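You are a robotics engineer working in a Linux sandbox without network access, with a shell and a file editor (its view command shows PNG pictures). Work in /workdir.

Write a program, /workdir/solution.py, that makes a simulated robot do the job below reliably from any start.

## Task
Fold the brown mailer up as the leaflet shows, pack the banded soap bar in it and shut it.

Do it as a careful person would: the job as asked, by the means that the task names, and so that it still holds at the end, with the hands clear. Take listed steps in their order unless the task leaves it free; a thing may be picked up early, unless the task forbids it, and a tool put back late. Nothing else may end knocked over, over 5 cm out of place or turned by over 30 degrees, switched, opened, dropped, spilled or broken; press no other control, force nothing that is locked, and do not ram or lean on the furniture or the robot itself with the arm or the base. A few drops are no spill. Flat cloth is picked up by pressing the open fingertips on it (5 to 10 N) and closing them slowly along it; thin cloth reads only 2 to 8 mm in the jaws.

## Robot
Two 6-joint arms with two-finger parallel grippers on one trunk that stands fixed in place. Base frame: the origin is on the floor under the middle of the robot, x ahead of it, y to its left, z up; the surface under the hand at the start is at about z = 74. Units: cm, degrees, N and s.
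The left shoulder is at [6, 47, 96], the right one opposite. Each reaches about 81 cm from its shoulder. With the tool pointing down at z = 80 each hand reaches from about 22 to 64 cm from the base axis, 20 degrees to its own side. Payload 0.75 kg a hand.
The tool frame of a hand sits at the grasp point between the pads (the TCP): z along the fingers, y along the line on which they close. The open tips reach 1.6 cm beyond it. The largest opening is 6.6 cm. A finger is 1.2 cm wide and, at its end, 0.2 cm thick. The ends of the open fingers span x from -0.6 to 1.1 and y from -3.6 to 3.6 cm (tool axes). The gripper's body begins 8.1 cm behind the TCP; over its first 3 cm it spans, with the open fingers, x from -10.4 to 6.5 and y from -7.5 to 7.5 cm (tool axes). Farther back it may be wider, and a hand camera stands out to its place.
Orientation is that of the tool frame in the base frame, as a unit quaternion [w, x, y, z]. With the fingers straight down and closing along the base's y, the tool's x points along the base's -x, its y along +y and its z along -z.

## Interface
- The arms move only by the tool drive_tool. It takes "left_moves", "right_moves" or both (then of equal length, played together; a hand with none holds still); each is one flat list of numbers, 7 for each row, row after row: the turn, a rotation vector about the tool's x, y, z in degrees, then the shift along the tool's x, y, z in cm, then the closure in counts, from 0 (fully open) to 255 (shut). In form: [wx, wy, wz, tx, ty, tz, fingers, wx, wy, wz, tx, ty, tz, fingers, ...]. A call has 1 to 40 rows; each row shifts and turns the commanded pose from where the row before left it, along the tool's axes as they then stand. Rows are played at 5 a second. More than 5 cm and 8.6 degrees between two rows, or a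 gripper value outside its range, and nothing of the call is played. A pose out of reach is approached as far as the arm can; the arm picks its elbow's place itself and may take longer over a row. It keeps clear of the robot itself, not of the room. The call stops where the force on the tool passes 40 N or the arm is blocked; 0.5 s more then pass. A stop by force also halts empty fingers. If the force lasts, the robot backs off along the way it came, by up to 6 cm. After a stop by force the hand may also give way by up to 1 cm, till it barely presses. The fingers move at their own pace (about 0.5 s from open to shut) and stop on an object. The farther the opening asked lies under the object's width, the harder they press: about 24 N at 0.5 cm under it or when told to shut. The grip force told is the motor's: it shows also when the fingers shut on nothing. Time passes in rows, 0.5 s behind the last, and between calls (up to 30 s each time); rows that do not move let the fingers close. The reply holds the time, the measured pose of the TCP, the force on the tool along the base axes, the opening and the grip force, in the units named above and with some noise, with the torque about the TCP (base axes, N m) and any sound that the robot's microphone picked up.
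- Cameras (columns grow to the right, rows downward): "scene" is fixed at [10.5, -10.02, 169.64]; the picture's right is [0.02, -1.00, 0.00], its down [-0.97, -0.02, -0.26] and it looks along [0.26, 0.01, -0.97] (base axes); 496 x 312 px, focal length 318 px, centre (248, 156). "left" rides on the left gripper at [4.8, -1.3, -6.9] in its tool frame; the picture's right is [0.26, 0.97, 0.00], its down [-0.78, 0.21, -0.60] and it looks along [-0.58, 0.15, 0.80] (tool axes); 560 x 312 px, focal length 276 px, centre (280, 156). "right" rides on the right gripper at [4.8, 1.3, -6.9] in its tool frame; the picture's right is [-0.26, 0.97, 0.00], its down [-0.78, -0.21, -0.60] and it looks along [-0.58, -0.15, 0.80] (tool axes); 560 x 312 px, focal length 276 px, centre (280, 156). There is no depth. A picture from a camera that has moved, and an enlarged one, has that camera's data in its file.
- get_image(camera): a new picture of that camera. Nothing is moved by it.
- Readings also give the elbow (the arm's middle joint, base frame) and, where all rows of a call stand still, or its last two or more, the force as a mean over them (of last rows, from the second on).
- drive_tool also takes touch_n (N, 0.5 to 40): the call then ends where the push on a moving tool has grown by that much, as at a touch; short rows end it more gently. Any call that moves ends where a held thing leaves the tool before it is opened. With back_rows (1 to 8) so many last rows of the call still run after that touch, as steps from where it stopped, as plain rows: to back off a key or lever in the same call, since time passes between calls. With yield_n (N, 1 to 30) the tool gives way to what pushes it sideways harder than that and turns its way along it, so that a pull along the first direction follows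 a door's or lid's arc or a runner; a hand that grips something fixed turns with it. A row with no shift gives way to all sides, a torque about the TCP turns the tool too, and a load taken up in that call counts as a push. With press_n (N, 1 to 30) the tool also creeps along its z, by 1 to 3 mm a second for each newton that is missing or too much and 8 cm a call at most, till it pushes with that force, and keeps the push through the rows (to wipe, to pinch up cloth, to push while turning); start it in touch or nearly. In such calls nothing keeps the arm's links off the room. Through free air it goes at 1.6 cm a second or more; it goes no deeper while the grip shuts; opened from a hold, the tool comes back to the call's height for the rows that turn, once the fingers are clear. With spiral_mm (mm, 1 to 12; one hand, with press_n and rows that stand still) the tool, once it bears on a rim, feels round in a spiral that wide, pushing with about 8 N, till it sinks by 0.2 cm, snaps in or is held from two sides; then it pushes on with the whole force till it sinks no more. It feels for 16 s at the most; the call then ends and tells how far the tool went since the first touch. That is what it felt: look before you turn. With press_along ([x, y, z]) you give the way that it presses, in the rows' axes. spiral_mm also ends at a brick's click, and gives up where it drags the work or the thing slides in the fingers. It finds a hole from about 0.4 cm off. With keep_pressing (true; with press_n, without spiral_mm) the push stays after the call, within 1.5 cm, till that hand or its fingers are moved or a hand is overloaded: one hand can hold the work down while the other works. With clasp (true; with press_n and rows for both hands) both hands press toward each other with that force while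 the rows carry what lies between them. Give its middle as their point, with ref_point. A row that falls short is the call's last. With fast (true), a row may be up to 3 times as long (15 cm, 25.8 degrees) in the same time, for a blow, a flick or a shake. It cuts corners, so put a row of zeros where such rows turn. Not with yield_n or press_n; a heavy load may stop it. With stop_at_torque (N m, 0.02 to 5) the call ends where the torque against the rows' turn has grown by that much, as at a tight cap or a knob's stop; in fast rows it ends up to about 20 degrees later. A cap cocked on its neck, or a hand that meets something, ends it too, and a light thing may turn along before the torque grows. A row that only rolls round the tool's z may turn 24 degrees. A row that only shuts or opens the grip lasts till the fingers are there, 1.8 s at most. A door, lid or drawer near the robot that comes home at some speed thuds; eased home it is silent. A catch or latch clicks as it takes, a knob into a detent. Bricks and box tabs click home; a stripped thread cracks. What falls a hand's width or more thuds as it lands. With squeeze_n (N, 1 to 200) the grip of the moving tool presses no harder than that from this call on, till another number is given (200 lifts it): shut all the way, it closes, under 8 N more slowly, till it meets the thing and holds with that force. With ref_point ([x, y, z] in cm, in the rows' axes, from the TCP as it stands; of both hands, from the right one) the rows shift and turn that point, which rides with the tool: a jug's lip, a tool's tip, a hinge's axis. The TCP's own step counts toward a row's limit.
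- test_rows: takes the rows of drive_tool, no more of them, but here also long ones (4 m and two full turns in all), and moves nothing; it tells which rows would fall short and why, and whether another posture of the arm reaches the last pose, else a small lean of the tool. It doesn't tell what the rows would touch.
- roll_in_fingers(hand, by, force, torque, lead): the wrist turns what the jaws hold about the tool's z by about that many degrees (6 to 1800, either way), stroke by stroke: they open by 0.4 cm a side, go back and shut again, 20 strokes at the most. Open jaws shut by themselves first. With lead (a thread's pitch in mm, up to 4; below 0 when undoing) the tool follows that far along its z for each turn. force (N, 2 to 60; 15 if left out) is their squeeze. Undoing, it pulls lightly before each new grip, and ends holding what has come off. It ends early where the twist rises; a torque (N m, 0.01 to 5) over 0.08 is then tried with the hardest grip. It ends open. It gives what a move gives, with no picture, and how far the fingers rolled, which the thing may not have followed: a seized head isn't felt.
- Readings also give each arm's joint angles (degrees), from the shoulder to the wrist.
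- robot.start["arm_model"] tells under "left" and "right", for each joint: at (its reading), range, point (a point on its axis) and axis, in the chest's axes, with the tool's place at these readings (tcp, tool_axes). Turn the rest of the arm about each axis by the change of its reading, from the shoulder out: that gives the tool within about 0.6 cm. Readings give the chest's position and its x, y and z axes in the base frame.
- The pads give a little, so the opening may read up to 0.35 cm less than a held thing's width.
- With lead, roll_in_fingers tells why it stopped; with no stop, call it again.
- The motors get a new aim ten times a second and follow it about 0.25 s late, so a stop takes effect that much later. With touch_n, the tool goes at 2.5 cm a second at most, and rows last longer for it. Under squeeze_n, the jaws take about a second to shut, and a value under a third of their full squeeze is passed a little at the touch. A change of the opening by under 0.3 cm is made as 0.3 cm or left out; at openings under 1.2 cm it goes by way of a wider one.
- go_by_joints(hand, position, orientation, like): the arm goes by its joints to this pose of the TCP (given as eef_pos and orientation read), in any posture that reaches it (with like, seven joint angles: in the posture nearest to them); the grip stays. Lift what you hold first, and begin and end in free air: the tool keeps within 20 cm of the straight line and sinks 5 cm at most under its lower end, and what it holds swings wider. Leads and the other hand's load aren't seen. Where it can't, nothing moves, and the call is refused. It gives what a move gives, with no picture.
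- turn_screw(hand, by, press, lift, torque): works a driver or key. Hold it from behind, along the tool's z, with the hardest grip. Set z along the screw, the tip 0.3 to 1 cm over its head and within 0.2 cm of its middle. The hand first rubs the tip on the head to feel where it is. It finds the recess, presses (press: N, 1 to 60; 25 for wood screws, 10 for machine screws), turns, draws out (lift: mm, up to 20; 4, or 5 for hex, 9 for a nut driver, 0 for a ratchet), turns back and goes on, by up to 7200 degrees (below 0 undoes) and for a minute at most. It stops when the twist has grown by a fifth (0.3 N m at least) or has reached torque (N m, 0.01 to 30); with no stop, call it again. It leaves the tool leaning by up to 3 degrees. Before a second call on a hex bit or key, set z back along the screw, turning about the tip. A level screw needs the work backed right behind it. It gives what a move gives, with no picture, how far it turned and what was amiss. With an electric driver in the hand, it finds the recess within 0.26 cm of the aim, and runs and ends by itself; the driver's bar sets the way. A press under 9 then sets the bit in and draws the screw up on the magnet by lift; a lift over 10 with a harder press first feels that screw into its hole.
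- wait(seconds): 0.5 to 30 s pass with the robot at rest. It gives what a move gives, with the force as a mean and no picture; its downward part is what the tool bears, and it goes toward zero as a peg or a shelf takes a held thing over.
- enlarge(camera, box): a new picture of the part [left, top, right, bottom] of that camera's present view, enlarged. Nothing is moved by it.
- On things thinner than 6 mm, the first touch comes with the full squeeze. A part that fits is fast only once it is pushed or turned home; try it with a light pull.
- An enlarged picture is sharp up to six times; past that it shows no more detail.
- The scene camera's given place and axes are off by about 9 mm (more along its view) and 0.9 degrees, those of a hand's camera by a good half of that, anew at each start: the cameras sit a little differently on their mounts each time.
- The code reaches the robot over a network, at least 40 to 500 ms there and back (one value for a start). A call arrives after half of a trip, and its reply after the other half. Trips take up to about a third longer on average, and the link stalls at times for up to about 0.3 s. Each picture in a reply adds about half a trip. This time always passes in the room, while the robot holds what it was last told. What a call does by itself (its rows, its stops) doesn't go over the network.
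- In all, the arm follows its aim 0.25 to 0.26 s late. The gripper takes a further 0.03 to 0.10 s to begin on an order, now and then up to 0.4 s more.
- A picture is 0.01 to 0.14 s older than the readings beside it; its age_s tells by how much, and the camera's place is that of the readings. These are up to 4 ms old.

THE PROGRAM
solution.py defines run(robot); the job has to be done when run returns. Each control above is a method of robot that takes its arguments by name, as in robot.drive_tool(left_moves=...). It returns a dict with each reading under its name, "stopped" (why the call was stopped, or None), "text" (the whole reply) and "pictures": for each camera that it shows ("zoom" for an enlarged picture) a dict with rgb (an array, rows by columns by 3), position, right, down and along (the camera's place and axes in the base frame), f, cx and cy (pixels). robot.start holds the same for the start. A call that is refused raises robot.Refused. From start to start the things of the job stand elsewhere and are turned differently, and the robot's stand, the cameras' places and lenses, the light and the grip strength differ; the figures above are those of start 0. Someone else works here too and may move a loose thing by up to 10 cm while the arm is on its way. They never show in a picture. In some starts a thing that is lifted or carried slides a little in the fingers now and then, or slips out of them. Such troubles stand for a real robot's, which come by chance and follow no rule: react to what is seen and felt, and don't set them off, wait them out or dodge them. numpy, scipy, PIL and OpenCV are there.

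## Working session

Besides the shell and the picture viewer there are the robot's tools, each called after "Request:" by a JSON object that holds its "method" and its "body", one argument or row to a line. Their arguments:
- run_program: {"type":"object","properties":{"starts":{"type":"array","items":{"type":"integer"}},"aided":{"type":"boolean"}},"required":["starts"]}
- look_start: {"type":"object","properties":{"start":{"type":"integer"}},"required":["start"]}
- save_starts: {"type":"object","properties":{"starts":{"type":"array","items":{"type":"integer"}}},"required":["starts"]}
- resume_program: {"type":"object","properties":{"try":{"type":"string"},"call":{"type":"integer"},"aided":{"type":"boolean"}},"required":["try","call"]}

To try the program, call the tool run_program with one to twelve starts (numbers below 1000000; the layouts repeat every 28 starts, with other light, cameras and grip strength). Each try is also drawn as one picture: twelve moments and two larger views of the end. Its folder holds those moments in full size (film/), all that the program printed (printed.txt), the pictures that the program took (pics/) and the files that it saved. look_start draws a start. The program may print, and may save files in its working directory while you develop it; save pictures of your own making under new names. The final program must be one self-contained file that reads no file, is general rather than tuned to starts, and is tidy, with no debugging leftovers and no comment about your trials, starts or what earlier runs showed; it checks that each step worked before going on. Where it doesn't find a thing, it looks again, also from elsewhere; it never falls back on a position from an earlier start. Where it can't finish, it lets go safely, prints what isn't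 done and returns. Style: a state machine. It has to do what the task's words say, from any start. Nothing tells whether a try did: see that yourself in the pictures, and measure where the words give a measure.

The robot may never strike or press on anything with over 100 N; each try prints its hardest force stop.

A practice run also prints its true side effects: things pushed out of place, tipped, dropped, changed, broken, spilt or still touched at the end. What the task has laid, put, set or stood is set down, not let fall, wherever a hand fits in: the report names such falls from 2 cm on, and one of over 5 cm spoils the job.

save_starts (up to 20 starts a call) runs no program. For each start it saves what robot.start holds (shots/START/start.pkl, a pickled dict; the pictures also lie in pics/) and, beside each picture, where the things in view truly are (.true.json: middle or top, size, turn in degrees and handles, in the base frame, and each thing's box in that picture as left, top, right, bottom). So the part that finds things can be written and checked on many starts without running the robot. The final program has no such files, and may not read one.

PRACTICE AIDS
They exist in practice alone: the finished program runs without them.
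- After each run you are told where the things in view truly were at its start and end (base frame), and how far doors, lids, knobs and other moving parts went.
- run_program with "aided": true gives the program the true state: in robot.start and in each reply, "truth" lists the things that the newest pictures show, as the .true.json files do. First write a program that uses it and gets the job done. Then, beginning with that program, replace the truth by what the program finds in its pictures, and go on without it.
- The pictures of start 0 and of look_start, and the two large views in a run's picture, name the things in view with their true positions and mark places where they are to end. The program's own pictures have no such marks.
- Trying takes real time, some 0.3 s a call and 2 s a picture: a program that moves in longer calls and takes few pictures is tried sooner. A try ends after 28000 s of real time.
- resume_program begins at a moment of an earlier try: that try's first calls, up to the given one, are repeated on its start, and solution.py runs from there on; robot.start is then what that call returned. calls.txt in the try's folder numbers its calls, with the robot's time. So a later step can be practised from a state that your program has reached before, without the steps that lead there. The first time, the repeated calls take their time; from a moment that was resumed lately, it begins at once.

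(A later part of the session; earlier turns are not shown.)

```bash
cd /workdir; ls; wc -l dev/*.py; cat mk.py | head -80
```

```text
__pycache__
dev
ed.py
geo1.py
last.sh
mk.py
mk.sh
mock.py
pics
rect.py
res.py
runs
sheet.py
shots
solution.py
start0
    16 dev/an1.py
    26 dev/an2.py
    42 dev/an3.py
    29 dev/an4.py
    22 dev/an5.py
   107 dev/box.py
    51 dev/coll.py
   391 dev/core.py
    86 dev/dbg.py
    10 dev/e1.py
    28 dev/e10.py
    16 dev/e11.py
    19 dev/e2.py
    12 dev/e3.py
    32 dev/e4.py
    28 dev/e5.py
    21 dev/e6.py
    28 dev/e7.py
    29 dev/e8.py
    20 dev/e9.py
    44 dev/earscan.py
     7 dev/exp.py
    33 dev/kin.py
   112 dev/lib0.py
    14 dev/lk.py
    24 dev/scan.py
   346 dev/see.py
   832 dev/task.py
   594 dev/task_v1.py
    71 dev/vis0.py
  3090 total
#!/usr/bin/env python3
"""mk.py final | mk.py [RUN:STATE [LAST]]  -> solution.py   (Q=1: no pictures at notes)"""
import sys,os,glob,py_compile,re
os.chdir('/workdir'); state=None; first=0; last=18
src=''.join(open(f'dev/{f}.py').read() for f in('core','box','see','task'))
if sys.argv[1:]==['final']:
    src=open('dev/head.txt').read()+''.join(l for l in src.splitlines(True) if '#DEV' not in l)
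else:
    if len(sys.argv)>1 and ':' in sys.argv[1]:
        state={}
        for item in sys.argv[1].split(','):
            r,st=item.split(':'); d=glob.glob(f'runs/{r}')[0]; clock,blob=open(f'{d}/state_{st}.txt').read().split(); state[float(clock)]=(int(re.match(r'\d+',st)[0]),blob)
            c=min((abs(float(l.split()[1])-float(clock)),int(l.split()[0])) for l in open(f'{d}/calls.txt') if l.split()[3]=='wait')
            print('resume',d,'call',c)
    if len(sys.argv)>2: last=sys.argv[2]
    src+=open('dev/dbg.py').read()+f'FIRST,LAST={first},{last}\nSTATE={state!r}\nQUIET={bool(os.environ.get("Q"))}\nMAXTRIES={os.environ.get("T","TRIES")}\n'
open('solution.py','w').write(src); py_compile.compile('solution.py')
```

```bash
cd /workdir; cat dev/core.py
```

```text
import re
from collections import Counter, namedtuple
from contextlib import suppress

import cv2
import numpy as np
from scipy import ndimage
from scipy.optimize import least_squares
from scipy.spatial.transform import Rotation

HANDS = ("left", "right")
SIDE = {"left": 1, "right": -1}
TABLE = 74.0
UP = np.array([0.0, 0.0, 1.0])


class Trouble(Exception):
    """A step did not come out as it should; it may be tried again."""


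class Lost(Exception):
    """The job cannot go on."""


# ---------------------------------------------------------------- geometry

def vec(*values):
    return np.array(values, float)


def unit(v):
    v = np.asarray(v, float)
    return v / np.linalg.norm(v)


def cross(a, b):
    return a[..., [1, 2, 0]] * b[..., [2, 0, 1]] - a[..., [2, 0, 1]] * b[..., [1, 2, 0]]


def turn(rotvec):
    """Rotation matrix of a rotation vector given in degrees."""
    x, y, z = rotvec
    size = (x * x + y * y + z * z) ** 0.5
    if size < 1e-9:
        return np.eye(3)
    k = np.array([[0, -z, y], [z, 0, -x], [-y, x, 0]]) / size
    angle = np.radians(size)
    return np.eye(3) + np.sin(angle) * k + (1 - np.cos(angle)) * (k @ k)


def rotvec(R):
    """Rotation vector, in degrees, of a rotation matrix."""
    v = vec(R[2, 1] - R[1, 2], R[0, 2] - R[2, 0], R[1, 0] - R[0, 1]) / 2
    sine, cosine = np.sqrt(v @ v), (R[0, 0] + R[1, 1] + R[2, 2] - 1) / 2
    if cosine < -0.9:
        return np.degrees(Rotation.from_matrix(R).as_rotvec())
    return np.degrees(v * (np.arctan2(sine, cosine) / sine if sine > 1e-9 else 1.0))


def rx(a):
    return turn((a, 0, 0))


def ry(a):
    return turn((0, a, 0))


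def rz(a):
    return turn((0, 0, a))


def sin(a):
    return np.sin(np.radians(a))


def cos(a):
    return np.cos(np.radians(a))


def wrap(a):
    return (a + 180.0) % 360.0 - 180.0


def tool_axes(z, x):
    """Tool frame with the fingers along z and its x axis as near to x as can be."""
    z = unit(z)
    x = np.asarray(x, float)
    x = unit(x - z * (x @ z))
    return np.column_stack([x, cross(z, x), z])


def lean(forward, sideways):
    """Direction of fingers that point down, tipped this far ahead and to the left (degrees)."""
    size = np.hypot(forward, sideways)
    return vec(forward * sin(size) / max(size, 1e-9), sideways * sin(size) / max(size, 1e-9), -cos(size))


def slanted(name, tilt, bearing, roll):
    """Axes of a hand whose fingers lean by `tilt` ahead (bearing 0) or toward the other hand's side (90)."""
    s = SIDE[name]
    return tool_axes(lean(tilt * cos(bearing), -s * tilt * sin(bearing)), (-1, 0, 0)) @ rz(s * roll)


DOWN = tool_axes((0, 0, -1), (-1, 0, 0))


# ---------------------------------------------------------------- arms

JOINTS = [0, 1, 3, 4, 5, 6]
FRICTION = vec(0.15, 0.75, 0.25, 0.15, 0.25, 0.15)       # lag of each joint, degrees
STIFFNESS = vec(43, 265, 227, 10.4, 37, 10.4) * 1.5      # N m / rad
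FULL_GAP = 6.6
OPEN, SHUT = 0, 255
TIP = vec(0.45, 0.0, 1.6)                                # end of the shut fingers, tool axes


def finger_tip(finger, gap=FULL_GAP):
    """End of the pad of the finger on the tool's +y (1) or -y (-1) side."""
    return TIP + vec(0, finger * gap / 2, 0)


def closure(gap):
    return float(np.clip(SHUT * (1 - gap / FULL_GAP), OPEN, SHUT))


class Aim:
    """Where the tool point `at` is to be, the tool's axes, the closure, and the push there (N)."""

    def __init__(self, point, R, grip=None, at=TIP, push=(0, 0, 0)):
        self.point, self.R, self.grip = np.array(point, float), R, grip
        self.at, self.push = np.array(at, float), np.array(push, float)

    @property
    def tcp(self):
        return self.point - self.R @ self.at

    def but(self, shift=(0, 0, 0), **changes):
        fields = dict(point=self.point + shift, R=self.R, grip=self.grip, at=self.at, push=self.push)
        return Aim(**{**fields, **changes})


class Arm:
    """One arm: its kinematics, its calibration, and what it was last told."""

    def __init__(self, name, start):
        model = start["arm_model"][name]
        chest = vec(*start["chest position"])
        self.name = name
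        self.zero = vec(*model["at"])[JOINTS]
        self.limits = np.array(model["range"], float)[JOINTS]
        self.axes = np.array([unit(model["axis"][j]) for j in JOINTS])
        self.points = np.array(model["point"], float)[JOINTS] + chest
        self.home = (vec(*model["tcp"]) + chest, Rotation.from_matrix(np.array(model["tool_axes"]).T).as_matrix())
        self.offsets, self.shift = np.zeros(6), np.zeros(3)     # true angles and base against the readings
        self.bias, self.friction = np.zeros(6), FRICTION.copy()  # what a command has to lead by
        self.read(start)
        self.command = self.chain(self.q)[:2]
        self.aim = Aim(*self.pose(), OPEN, at=(0, 0, 0))
        self.goal = self.q.copy()

    def read(self, reply):
        w, x, y, z = reply[self.name + "_orientation"]
        angles = vec(*reply[self.name + "_joint angles"])[JOINTS]
        self.q = self.solve(vec(*reply[self.name + "_eef_pos"]), Rotation.from_quat([x, y, z, w]).as_matrix(), angles)
        self.gap = reply[self.name + "_finger_gap"]
        self.force = vec(*reply[self.name + "_ft_force"])  #DEV

    def correct(self, offsets, shift):
        self.offsets, self.shift = offsets, shift
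        self.rest()

    def rest(self):
        """Take the place where the hand is for its aim."""
        self.goal, self.aim = self.q.copy(), Aim(*self.pose(), self.aim.grip, at=(0, 0, 0))

    def chain(self, q):
        R, t = np.eye(3), np.zeros(3)
        axes, points = np.empty((6, 3)), np.empty((6, 3))
        for j in range(6):
            axes[j], points[j] = R @ self.axes[j], R @ self.points[j] + t
            R = R @ turn(self.axes[j] * (q[j] - self.zero[j]))
            t = points[j] - R @ self.points[j]
        return R @ self.home[0] + t, R @ self.home[1], axes, points

    def solve(self, p, R, q):
        q = np.array(q, float)
        for _ in range(30):
            p1, R1, axes, points = self.chain(q)
            error = np.concatenate([p - p1, 20 * np.radians(rotvec(R @ R1.T))])
            if error @ error < 1e-5:
                break
            J = np.vstack([cross(axes, p1 - points).T, 20 * axes.T])
            step = np.linalg.solve(J.T @ J + 0.01 * np.eye(6), J.T @ error)
            q += np.degrees(step * min(1.0, 0.4 / max(np.abs(step).max(), 1e-9)))
        return q

    def pose(self, q=None):
        """True pose of the TCP at these joint readings."""
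        p, R = self.chain((self.q if q is None else q) + self.offsets)[:2]
        return p + self.shift, R

    def where(self, at=None):
        p, R = self.pose()
        return p + R @ (self.aim.at if at is None else at)

    def miss(self):
        """From the aim to where its tool point truly is."""
        return self.where() - self.aim.point

    def posture(self, p, R):
        """Rough joint angles for a pose: elbow up, wrist bent downward."""
        wrist = p - 20 * R[:, 2] - self.points[1]
        reach = np.linalg.norm(wrist)
        half = np.degrees(np.arccos(min(reach / 60.6, 1.0)))
        rise = np.degrees(np.arcsin(wrist[2] / reach))
        q = vec(np.degrees(np.arctan2(wrist[1], wrist[0])) * self.axes[0, 2], 78.7 - rise - half, 2 * half + 11.3, 0, 0, 0)
        axes = self.chain(q)[2]
        forearm = unit(axes[3] * np.sign(axes[3] @ wrist))
        under = cross(axes[4], forearm)
        q[3] = np.degrees(np.arctan2(R[:, 2] @ cross(axes[3], under), R[:, 2] @ under))
        q[4] = np.degrees(np.arccos(np.clip(R[:, 2] @ forearm, -1, 1)))
        _, bent, axes, _ = self.chain(q)
        q[5] = rotvec(R @ bent.T) @ axes[5]
        return q

    def readings_for(self, p, R, near=None):
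        seed = self.posture(p - self.shift, R) if near is None else near + self.offsets
        q = self.solve(p - self.shift, R, seed) - self.offsets
        beyond = (q < self.limits[:, 0] + 2) | (q > self.limits[:, 1] - 2)
        if beyond.any() or np.linalg.norm(self.pose(q)[0] - p) > 0.1:
            raise Trouble(f"the {self.name} hand does not reach {np.round(p, 1)}")
        return q

    def reaches(self, aim):
        """Whether the hand gets there with the elbow still bent."""
        try:
            return self.readings_for(aim.tcp, aim.R)[2] > 42
        except Trouble:
            return False

    def give(self, q, at, push):
        """How far the joints yield to their own weight and to a push at a tool point (degrees)."""
        p, R, axes, points = self.chain(q)
        levers = cross(axes, p + R @ at - points) / 100
        sag = cross(axes, p - 10 * R[:, 2] - points)[:, 2] * vec(0, 0.017, 0.02, 0.04, 0.05, 0)
        return np.degrees(levers @ push / STIFFNESS) + sag


class Hands:
    """Both arms, driven along true poses with their friction and sag made up for."""

    def __init__(self, robot):
        self.robot = robot
        self.arms = {name: Arm(name, robot.start) for name in HANDS}
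        for arm in self.arms.values():
            arm.bias = -arm.give(arm.q, TIP, np.zeros(3))
        self.clicks = 0

    def __getitem__(self, name):
        return self.arms[name]

    def take(self, reply):
        self.reply = reply
        self.clicks += "click" in reply.get("heard", "")
        for arm in self.arms.values():
            arm.read(reply)

    def _trace(self, ways, step):
        """Joint readings, tool point, push and closure for every row of the ways."""
        rows = {name: [] for name in ways}
        last = {name: self[name].aim for name in ways}
        q = {name: self[name].goal for name in ways}
        for i in range(max(len(way) for way in ways.values())):
            legs, count = {}, 1
            for name, way in ways.items():
                a, b = last[name], way[min(i, len(way) - 1)]
                b = b.but(grip=a.grip) if b.grip is None else b
                begin, swing = a.tcp + a.R @ b.at, rotvec(a.R.T @ b.R)
                legs[name], last[name] = (a, b, begin, swing), b
                count = max(count, np.linalg.norm(b.point - begin) / step, np.linalg.norm(swing) / min(6.5, 6 * step),
                            np.linalg.norm(b.push - a.push) / 8)
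            count = int(np.ceil(count - 1e-6))
            for name, (a, b, begin, swing) in legs.items():
                for f in np.arange(1, count + 1) / count:
                    R = a.R @ turn(swing * f)
                    q[name] = self[name].readings_for(begin + (b.point - begin) * f - R @ b.at, R, q[name])
                    rows[name].append((q[name], b.at, a.push + (b.push - a.push) * f, a.grip + (b.grip - a.grip) * f))
        return rows, last

    def _shorten(self, commands):
        """The same commands with rows put in wherever one would step too far."""
        short = {name: [] for name in commands}
        last = {name: self[name].command for name in commands}
        for row in zip(*commands.values()):
            steps = {name: (p - last[name][0], rotvec(last[name][1].T @ R), grip) for name, (p, R, grip) in zip(commands, row)}
            count = int(max(max(np.linalg.norm(shift) / 4.8, np.linalg.norm(swing) / 8.4) for shift, swing, _ in steps.values())) + 1
            for name, (shift, swing, grip) in steps.items():
                p, R = last[name]
                short[name] += [(p + shift * f, R @ turn(swing * f), grip) for f in np.arange(1, count + 1) / count]
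                last[name] = short[name][-1][:2]
        return short

    def _play(self, commands, **options):
        """Send commanded poses (p, R, closure), as many for each hand, as rows."""
        commands = self._shorten(commands)
        first, count = 0, len(next(iter(commands.values())))
        while first < count:
            moves, end = {}, min(first + 40, count)
            for name, poses in commands.items():
                (p0, R0), flat = self[name].command, []
                for p, R, grip in poses[first:end]:
                    flat += [*rotvec(R0.T @ R), *(R0.T @ (p - p0)), grip]
                    p0, R0 = p, R
                moves[name + "_moves"] = [float(v) for v in flat]
            self.take(self.robot.drive_tool(**moves, **options))
            slipped = re.search(r"row (\d+).*held thing left", self.reply["stopped"] or "")
            if (self.reply["stopped"] and not slipped) or "out of reach" in self.reply["text"]:
                for name in commands:
                    self[name].rest()
                    self[name].command = self[name].chain(self[name].q)[:2]
                raise Trouble(self.reply["stopped"] or "a pose was out of reach")
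            first = min(first + max(int(slipped[1]), 1), end) if slipped else end
            for name, poses in commands.items():
                self[name].command = poses[first - 1][:2]
            if slipped:
                self.agree(*commands)

    def agree(self, *names):
        """Make the robot's commanded poses the ones kept here, after a move that fell short."""
        for name in names:
            p, R = self[name].command
            x, y, z, w = Rotation.from_matrix(R).as_quat()
            self.take(self.robot.go_by_joints(hand=name, position=[float(v) for v in p], orientation=[float(v) for v in (w, x, y, z)]))

    def _follow(self, rows, last, free, dwell, **options):
        commands, slip = {}, {}
        for name, trace in rows.items():
            arm, poses = self[name], []
            before, slip[name] = arm.q if free else arm.goal, np.zeros(6)
            for q, at, push, grip in trace:
                slip[name] = np.clip(slip[name] + (q - before) / 0.05, -1, 1)
                rest, before = q + arm.bias + arm.give(q, at, push), q
                poses.append((*arm.chain(rest + arm.friction * slip[name])[:2], grip))
            commands[name] = poses + poses[-1:] * dwell + [(*arm.chain(rest)[:2], grip)]
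        self._play(commands, **options)
        for name, trace in rows.items():
            arm = self[name]
            arm.aim, arm.goal = last[name], trace[-1][0]
            if free:
                short = np.clip(arm.goal - arm.q, -1.0, 1.0)
                arm.bias += 0.35 * short
                arm.friction = np.clip(arm.friction + 0.15 * short * slip[name], 0.3 * FRICTION, 2.5 * FRICTION)

    def move(self, ways, step=2.5, free=True, dwell=1, **options):
        """Move each named hand straight through its aims, `step` cm a row. In free air the miss is learnt."""
        ways = {name: [way] if isinstance(way, Aim) else list(way) for name, way in ways.items()}
        self._follow(*self._trace(ways, step), free, dwell, **options)

    def travel(self, ways):
        """Swing each named hand through its aims by the joints."""
        ways = {name: [way] if isinstance(way, Aim) else list(way) for name, way in ways.items()}
        rows, last = {name: [] for name in ways}, {name: self[name].aim for name in ways}
        q = {name: self[name].goal for name in ways}
        for i in range(max(len(way) for way in ways.values())):
            legs, count = {}, 1
            for name, way in ways.items():
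                arm, a, b = self[name], last[name], way[min(i, len(way) - 1)]
                last[name] = b = b.but(grip=a.grip) if b.grip is None else b
                legs[name] = (q[name], arm.readings_for(b.tcp, b.R), a.grip, b)
                q[name] = legs[name][1]
                poses = [arm.chain(v)[:2] for v in np.linspace(*legs[name][:2], 9)]
                for (p0, R0), (p1, R1) in zip(poses, poses[1:]):
                    count = max(count, 8 * np.linalg.norm(p1 - p0) / 3.0, 8 * np.linalg.norm(rotvec(R0.T @ R1)) / 6.5)
            count = int(np.ceil(count))
            for name, (begin, end, grip, b) in legs.items():
                rows[name] += [(begin + (end - begin) * f, b.at, np.zeros(3), grip + (b.grip - grip) * f)
                               for f in np.arange(1, count + 1) / count]
        self._follow(rows, last, True, 1)

    def settle(self, *names):
        """Bring hands that stand in free air onto their aims. Nothing is learnt from a hand that something holds up."""
        biases = {name: self[name].bias.copy() for name in names}
        for count in range(6):
            off = [name for name in names if 0.12 < np.linalg.norm(self[name].miss()) < (np.inf if count < 3 else 0.5)]
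            if not off:
                break
            self.move({name: self[name].aim for name in off})
        for name in names:
            if np.linalg.norm(self[name].miss()) > 0.5:
                print("held up", name, self[name].miss(), self.reply["clock"])  #DEV
                self[name].bias = biases[name]
```

```bash
cd /workdir; cat dev/box.py; cat dev/dbg.py
```

```text
# ---------------------------------------------------------------- the mailer

CARD = 0.3


def _panels():
    """name: (parent, a point on its crease, the way out across the crease, outline) on the flat blank."""
    def across(*half):
        return [*half, *[(x, -y) for x, y in half[::-1]]]

    def along(*half):
        return [*half, *[(-x, y) for x, y in half[::-1]]]

    panels = {
        "base": (None, (-5.15, 0), (1, 0), across((-5.15, 8.82), (5.14, 8.82))),
        "front": ("base", (-5.15, 0), (-1, 0), across((-9.9, 0.4), (-10.6, 1.0), (-10.6, 8.55), (-5.15, 8.55))),
        "back": ("base", (5.14, 0), (1, 0), across((5.14, 8.55), (10.65, 8.55))),
        "lid": ("back", (10.65, 0), (1, 0), across((10.65, 7.8), (20.61, 7.8))),
        "tuck": ("lid", (20.61, 0), (1, 0), across((20.61, 7.3), (23.6, 7.3), (24.5, 7.05), (25.2, 6.4), (25.45, 5.5))),
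    }
    ear = [(5.5, 8.5), (5.5, 12.95), (5.85, 13.3), (8.85, 13.3), (10.3, 10.7), (10.45, 8.5)]
    wing = [(10.8, 7.72), (10.9, 8.2), (11.4, 9.3), (12.3, 10.35), (13.6, 11.4), (15.25, 12.38), (18.35, 12.38), (20.05, 7.72)]
    for side, s in SIDE.items():
        for name, parent, crease, outline in (
                ("front ear", "front", 8.5, [(-x, y) for x, y in ear]),
                ("back ear", "back", 8.5, ear),
                ("wing", "lid", 7.72, wing),
                ("outer", "base", 8.82, along((-5.25, 8.82), (-5.25, 14.34))),
                ("top", f"{side} outer", 14.34, along((-4.92, 14.34), (-4.92, 15.01))),
                ("inner", f"{side} top", 15.01, along((-4.89, 15.01), (-4.6, 20.38), (-0.95, 20.38), (-0.9, 20.68)))):
            panels[f"{side} {name}"] = (parent, (0, s * crease), (0, s), [(x, s * y) for x, y in outline])
    return panels


def _rims(spacing=0.5):
    """Points along the panels' edges: which panel, where on the blank, and the way out there."""
    rims = []
    for index, (*_, outline) in enumerate(PANELS.values()):
        corners = np.array([(x, y, 0.0) for x, y in outline])
        sense = np.sign(cross(corners, np.roll(corners, -1, 0))[:, 2].sum())
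        for a, b in zip(corners, np.roll(corners, -1, 0)):
            length = np.linalg.norm(b - a)
            if length > 1.0:
                way = unit(b - a)
                rims += [(index, a + way * t, sense * cross(way, UP)) for t in np.linspace(0.3, length - 0.3, int(length / spacing))]
    return [np.array(column) for column in zip(*rims)]


PANELS = _panels()
RIM_PANEL, RIM_SPOT, RIM_OUT = _rims()
LOCKED = (90.0, 81.0, 99.0)     # outer wall, top and inner wall of a side whose tab is in its slot


def side_folds(side, outer, top, inner):
    return {f"{side} outer": outer, f"{side} top": top, f"{side} inner": inner}


def locked_folds(side):
    return {**side_folds(side, *LOCKED), **dict.fromkeys(("front", "back", f"{side} front ear", f"{side} back ear"), 89.0)}


class Mailer:
    """Where the mailer's base lies, and how far each crease is folded."""

    def __init__(self, x, y, yaw, folds=None):
        self.centre, self.yaw = vec(x, y, TABLE), yaw
        self.folds = {**dict.fromkeys(PANELS, 0.0), **(folds or {})}

    @property
    def place(self):
        return vec(*self.centre[:2], self.yaw)

    def locked(self, panel):
        """Whether a side wall whose tab is in its slot holds this panel fast."""
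        return any(panel in locked_folds(side) and side_folds(side, *LOCKED).items() <= self.folds.items() for side in HANDS)

    def frame(self, panel="base", folds=None):
        """Rotation and shift that take points of the flat blank to where that panel has them."""
        parent, crease, out, _ = PANELS[panel]
        R, t = self.frame(parent, folds) if parent else (rz(self.yaw), self.centre)
        angle = (folds or {}).get(panel, self.folds[panel])
        fold, pivot = turn((out[1] * angle, -out[0] * angle, 0)), vec(*crease, CARD / 2)
        return R @ fold, t + R @ (pivot - fold @ pivot)

    def point(self, x, y, z, panel="base", folds=None):
        R, t = self.frame(panel, folds)
        return t + R @ vec(x, y, z)

    def way(self, x, y, z):
        return rz(self.yaw) @ vec(x, y, z)

    def axes(self, z, x):
        return tool_axes(self.way(*z), self.way(*x))

    def points(self, panels, spots):
        """Where spots of the blank are now, given the numbers of their panels."""
        R, t = map(np.array, zip(*map(self.frame, PANELS)))
        return np.einsum("nij,nj->ni", R[panels], spots) + t[panels]

    def faces(self):
        """Corners of both faces of every panel."""
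        for panel, (*_, outline) in PANELS.items():
            R, t = self.frame(panel)
            for z in (0.0, CARD):
                yield np.array([(x, y, z) for x, y in outline]) @ R.T + t

# ---------------------------------------------------------------- development aids
import pickle, time, base64, zlib, traceback
from PIL import Image
np.set_printoptions(precision=2,suppress=True,linewidth=200,legacy='1.25')
NAMES={'front wall':'front','back wall':'back','lid':'lid','tuck flap':'tuck'}
for _s in HANDS: NAMES.update({f'{_s} outer wall':f'{_s} outer',f'{_s} wall top':f'{_s} top',f'{_s} inner wall':f'{_s} inner',f'{_s} lid wing':f'{_s} wing',f'{_s} front ear':f'{_s} front ear',f'{_s} back ear':f'{_s} back ear'})
def short(k): return k if ' ' not in k else k[0].upper()+''.join(w[0] for w in k.split()[1:])
OUT=open('out.txt','w')
_take0=Hands.take
def _take(h,reply):
    _take0(h,reply); x={k:v for k,v in reply.items() if (not k.startswith(('left','right','chest','text','truth','pictures','clock','stops so')) and v) or 'reach' in k}
    if x: print('   !!',reply['clock'],str(x)[:230],file=OUT,flush=True)
Hands.take=_take
def fl(f):
    lock={s:abs(f.get(f'{s} outer',90)-90)<3 and 76<f.get(f'{s} top',81)<90 and abs(f.get(f'{s} inner',99)-97)<8 for s in HANDS}
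    return ' '.join(f'{short(k)}={v:.0f}' for k,v in sorted(f.items()) if abs(v)>2.5 and not(k.split()[0] in HANDS and 'wing' not in k and lock[k.split()[0]] and f.get(k.split()[0]+' top',0)>70))
_init=View.__init__
def _keep(v,*a): _init(v,*a); v.raw=a
View.__init__=_keep
class Spy:
    def __init__(s,robot): s.r=robot; s.start=robot.start; s.Refused=robot.Refused; s.truth=[]
    def __getattr__(s,k):
        def call(**a):
            r=getattr(s.r,k)(**a); s.truth+=r.get('truth',[]); return r
        return call
class Dev(Job):
    """the job with the truth logged beside it"""
    def __init__(s,robot,state=None):
        robot=Spy(robot); s.n=0; s.things={}; s.frame0=None
        if state:
            s.robot=robot; d=pickle.loads(zlib.decompress(base64.b64decode(state)))
            s.hands=Hands.__new__(Hands); s.hands.robot=robot; s.hands.arms={}; s.hands.clicks=0
            for h,v in d['arms'].items():
                a=Arm.__new__(Arm); a.__dict__.update(v); a.aim=Aim(**v['aim']); s.hands.arms[h]=a
            s.box=Mailer(0,0,0); s.box.__dict__.update(d['box']); s.__dict__.update(d['job']); s.views=[]
            e=s.eyes=Eyes.__new__(Eyes); e.__dict__.update(d['eyes'][0]); e.robot=robot; e.hands=s.hands; e.scene=View.__new__(View); e.scene.__dict__.update(d['eyes'][1]); e.scene.card=np.zeros((312,496))
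            return
        Job.__init__(s,robot); robot.truth+=robot.start.get('truth',[])
    def say(s,*a): print(*a,file=OUT,flush=True)
    def save(s,tag):
        arms={h:{**a.__dict__,'aim':{k:getattr(a.aim,k) for k in('point','R','grip','at','push')}} for h,a in s.hands.arms.items()}
        job={k:v for k,v in s.__dict__.items() if k not in('robot','hands','box','eyes','views')}
        eyes=({k:v for k,v in s.eyes.__dict__.items() if k not in('robot','hands','scene')},{k:getattr(s.eyes.scene,k) for k in('pose','f','middle')})
        s.hands.take(s.robot.wait(seconds=0.5))
        if s.box: open(f'state_{tag}.txt','w').write(f"{s.hands.reply['clock']} "+base64.b64encode(zlib.compress(pickle.dumps(dict(eyes=eyes,arms=arms,box=s.box.__dict__,job=job)))).decode())
    def mine(s,xy,yaw):
        true,est=s.frame0; d=est[2]-true[2]; return vec(*(est[:2]+rz(d)[:2,:2]@(vec(*xy[:2])-true[:2])),yaw+d)
    def fresh(s,last=48):
        T={t['name']:t for t in s.robot.truth[-last:]}; s.things.update({t['name']:t for t in s.robot.truth}); s.robot.truth=[]
        folds={NAMES[k[13:]]:t['now'] for k,t in T.items() if k[13:] in NAMES}; m=T.get('brown mailer'); pl=None
        if m and s.frame0: pl=s.mine(m['centre'],m['yaw']+90); pl[2]=(pl[2]+90)%180-90
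        return pl,folds,m and m['tilt']
    def anchor(s):
        s.fresh(); t=s.things.get('brown mailer')
        if t: true=vec(*t['centre'][:2],(t['yaw']+180)%180-90); s.frame0=(true,s.box.place); s.say('   frame off',s.box.place-true)
    def soap(s):
        s.fresh(); t=s.things.get('banded soap bar')
        return t and s.frame0 and (s.mine(t['centre'],t['yaw']),t['centre'][2],t['tilt'])
    def seen(s,box,fit,parts):
        s.n+=1; pl,folds,tilt=s.fresh()
        pickle.dump(dict(views=[v.raw for v in s.views],expected=(s.box.place,dict(s.box.folds)),parts=parts,seen=(box.place,box.folds),true=(pl,folds)),open(f'look_{s.n:03d}.pkl','wb'))
        err={k:v-folds[k] for k,v in box.folds.items() if k in folds and abs(v-folds[k])>5}
        s.say(f'[{s.n}] look {s.hands.reply["clock"]:.0f}s',box.place.round(1),f'fit {fit:.2f}',fl(box.folds),'| off',None if pl is None else (box.place-pl).round(1),f'TILT {tilt}' if tilt else '',' '.join(f'{short(k)}{v:+.0f}' for k,v in err.items()))
    def note(s,tag,*names,force=False):
        if not s.box: return
        txt=' '.join(f'{n[0]} miss {s.hands[n].miss().round(1)} F {np.round(s.hands[n].force).astype(int)} gap {s.hands[n].gap}'+(f' q {s.hands[n].q.round().astype(int)} dq {(s.hands[n].q-s.hands[n].goal).round(1)}' if np.linalg.norm(s.hands[n].miss())>0.9 and tag!='pried' else '') for n in names)
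        if QUIET and not force: return s.say('  .',tag,txt)
        s.n+=1; v=s.eyes.scene_view(s.box.point(3,0,4),15); Image.fromarray(v.raw[0]['rgb']).save(f'v_{s.n:03d}_{tag}.png'); pl,folds,tilt=s.fresh(16)
        s.say(f'  .{s.n}',tag,txt,'|',None if pl is None else (pl-s.box.place).round(1),f'TILT {tilt}' if tilt else '',fl(folds))
    def begin(s,task,tries):
        index=list(STATES).index(task)
        if s.box and not s.resumed: s.save(f'{index}'+' abcd'[tries].strip())
        s.resumed=False; s.say('==',index,task,f'(try {tries})' if tries else '')
def run(robot):
    global TRIES
    index,blob=STATE[min(STATE,key=lambda t:abs(t-robot.start['clock']))] if STATE else (FIRST,None)
    job,last,TRIES=Dev(robot,blob),LAST if LAST>=0 else index-LAST-1,MAXTRIES
    agenda=list(STATES)[index:last+1]; job.resumed=bool(STATE)
    if STATE and index in(12,): job.look('lid')
    try:
        work_through(job,agenda)
        if not agenda: job.save(f'{last+1}')
    except (Lost,Trouble,robot.Refused) as trouble:
        job.say('END',repr(trouble),traceback.format_exc()[-600:])
    job.say('RESULT',list(STATES).index(agenda[0]) if agenda else last+1,f'{job.hands.reply["clock"]:.0f}s')
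```

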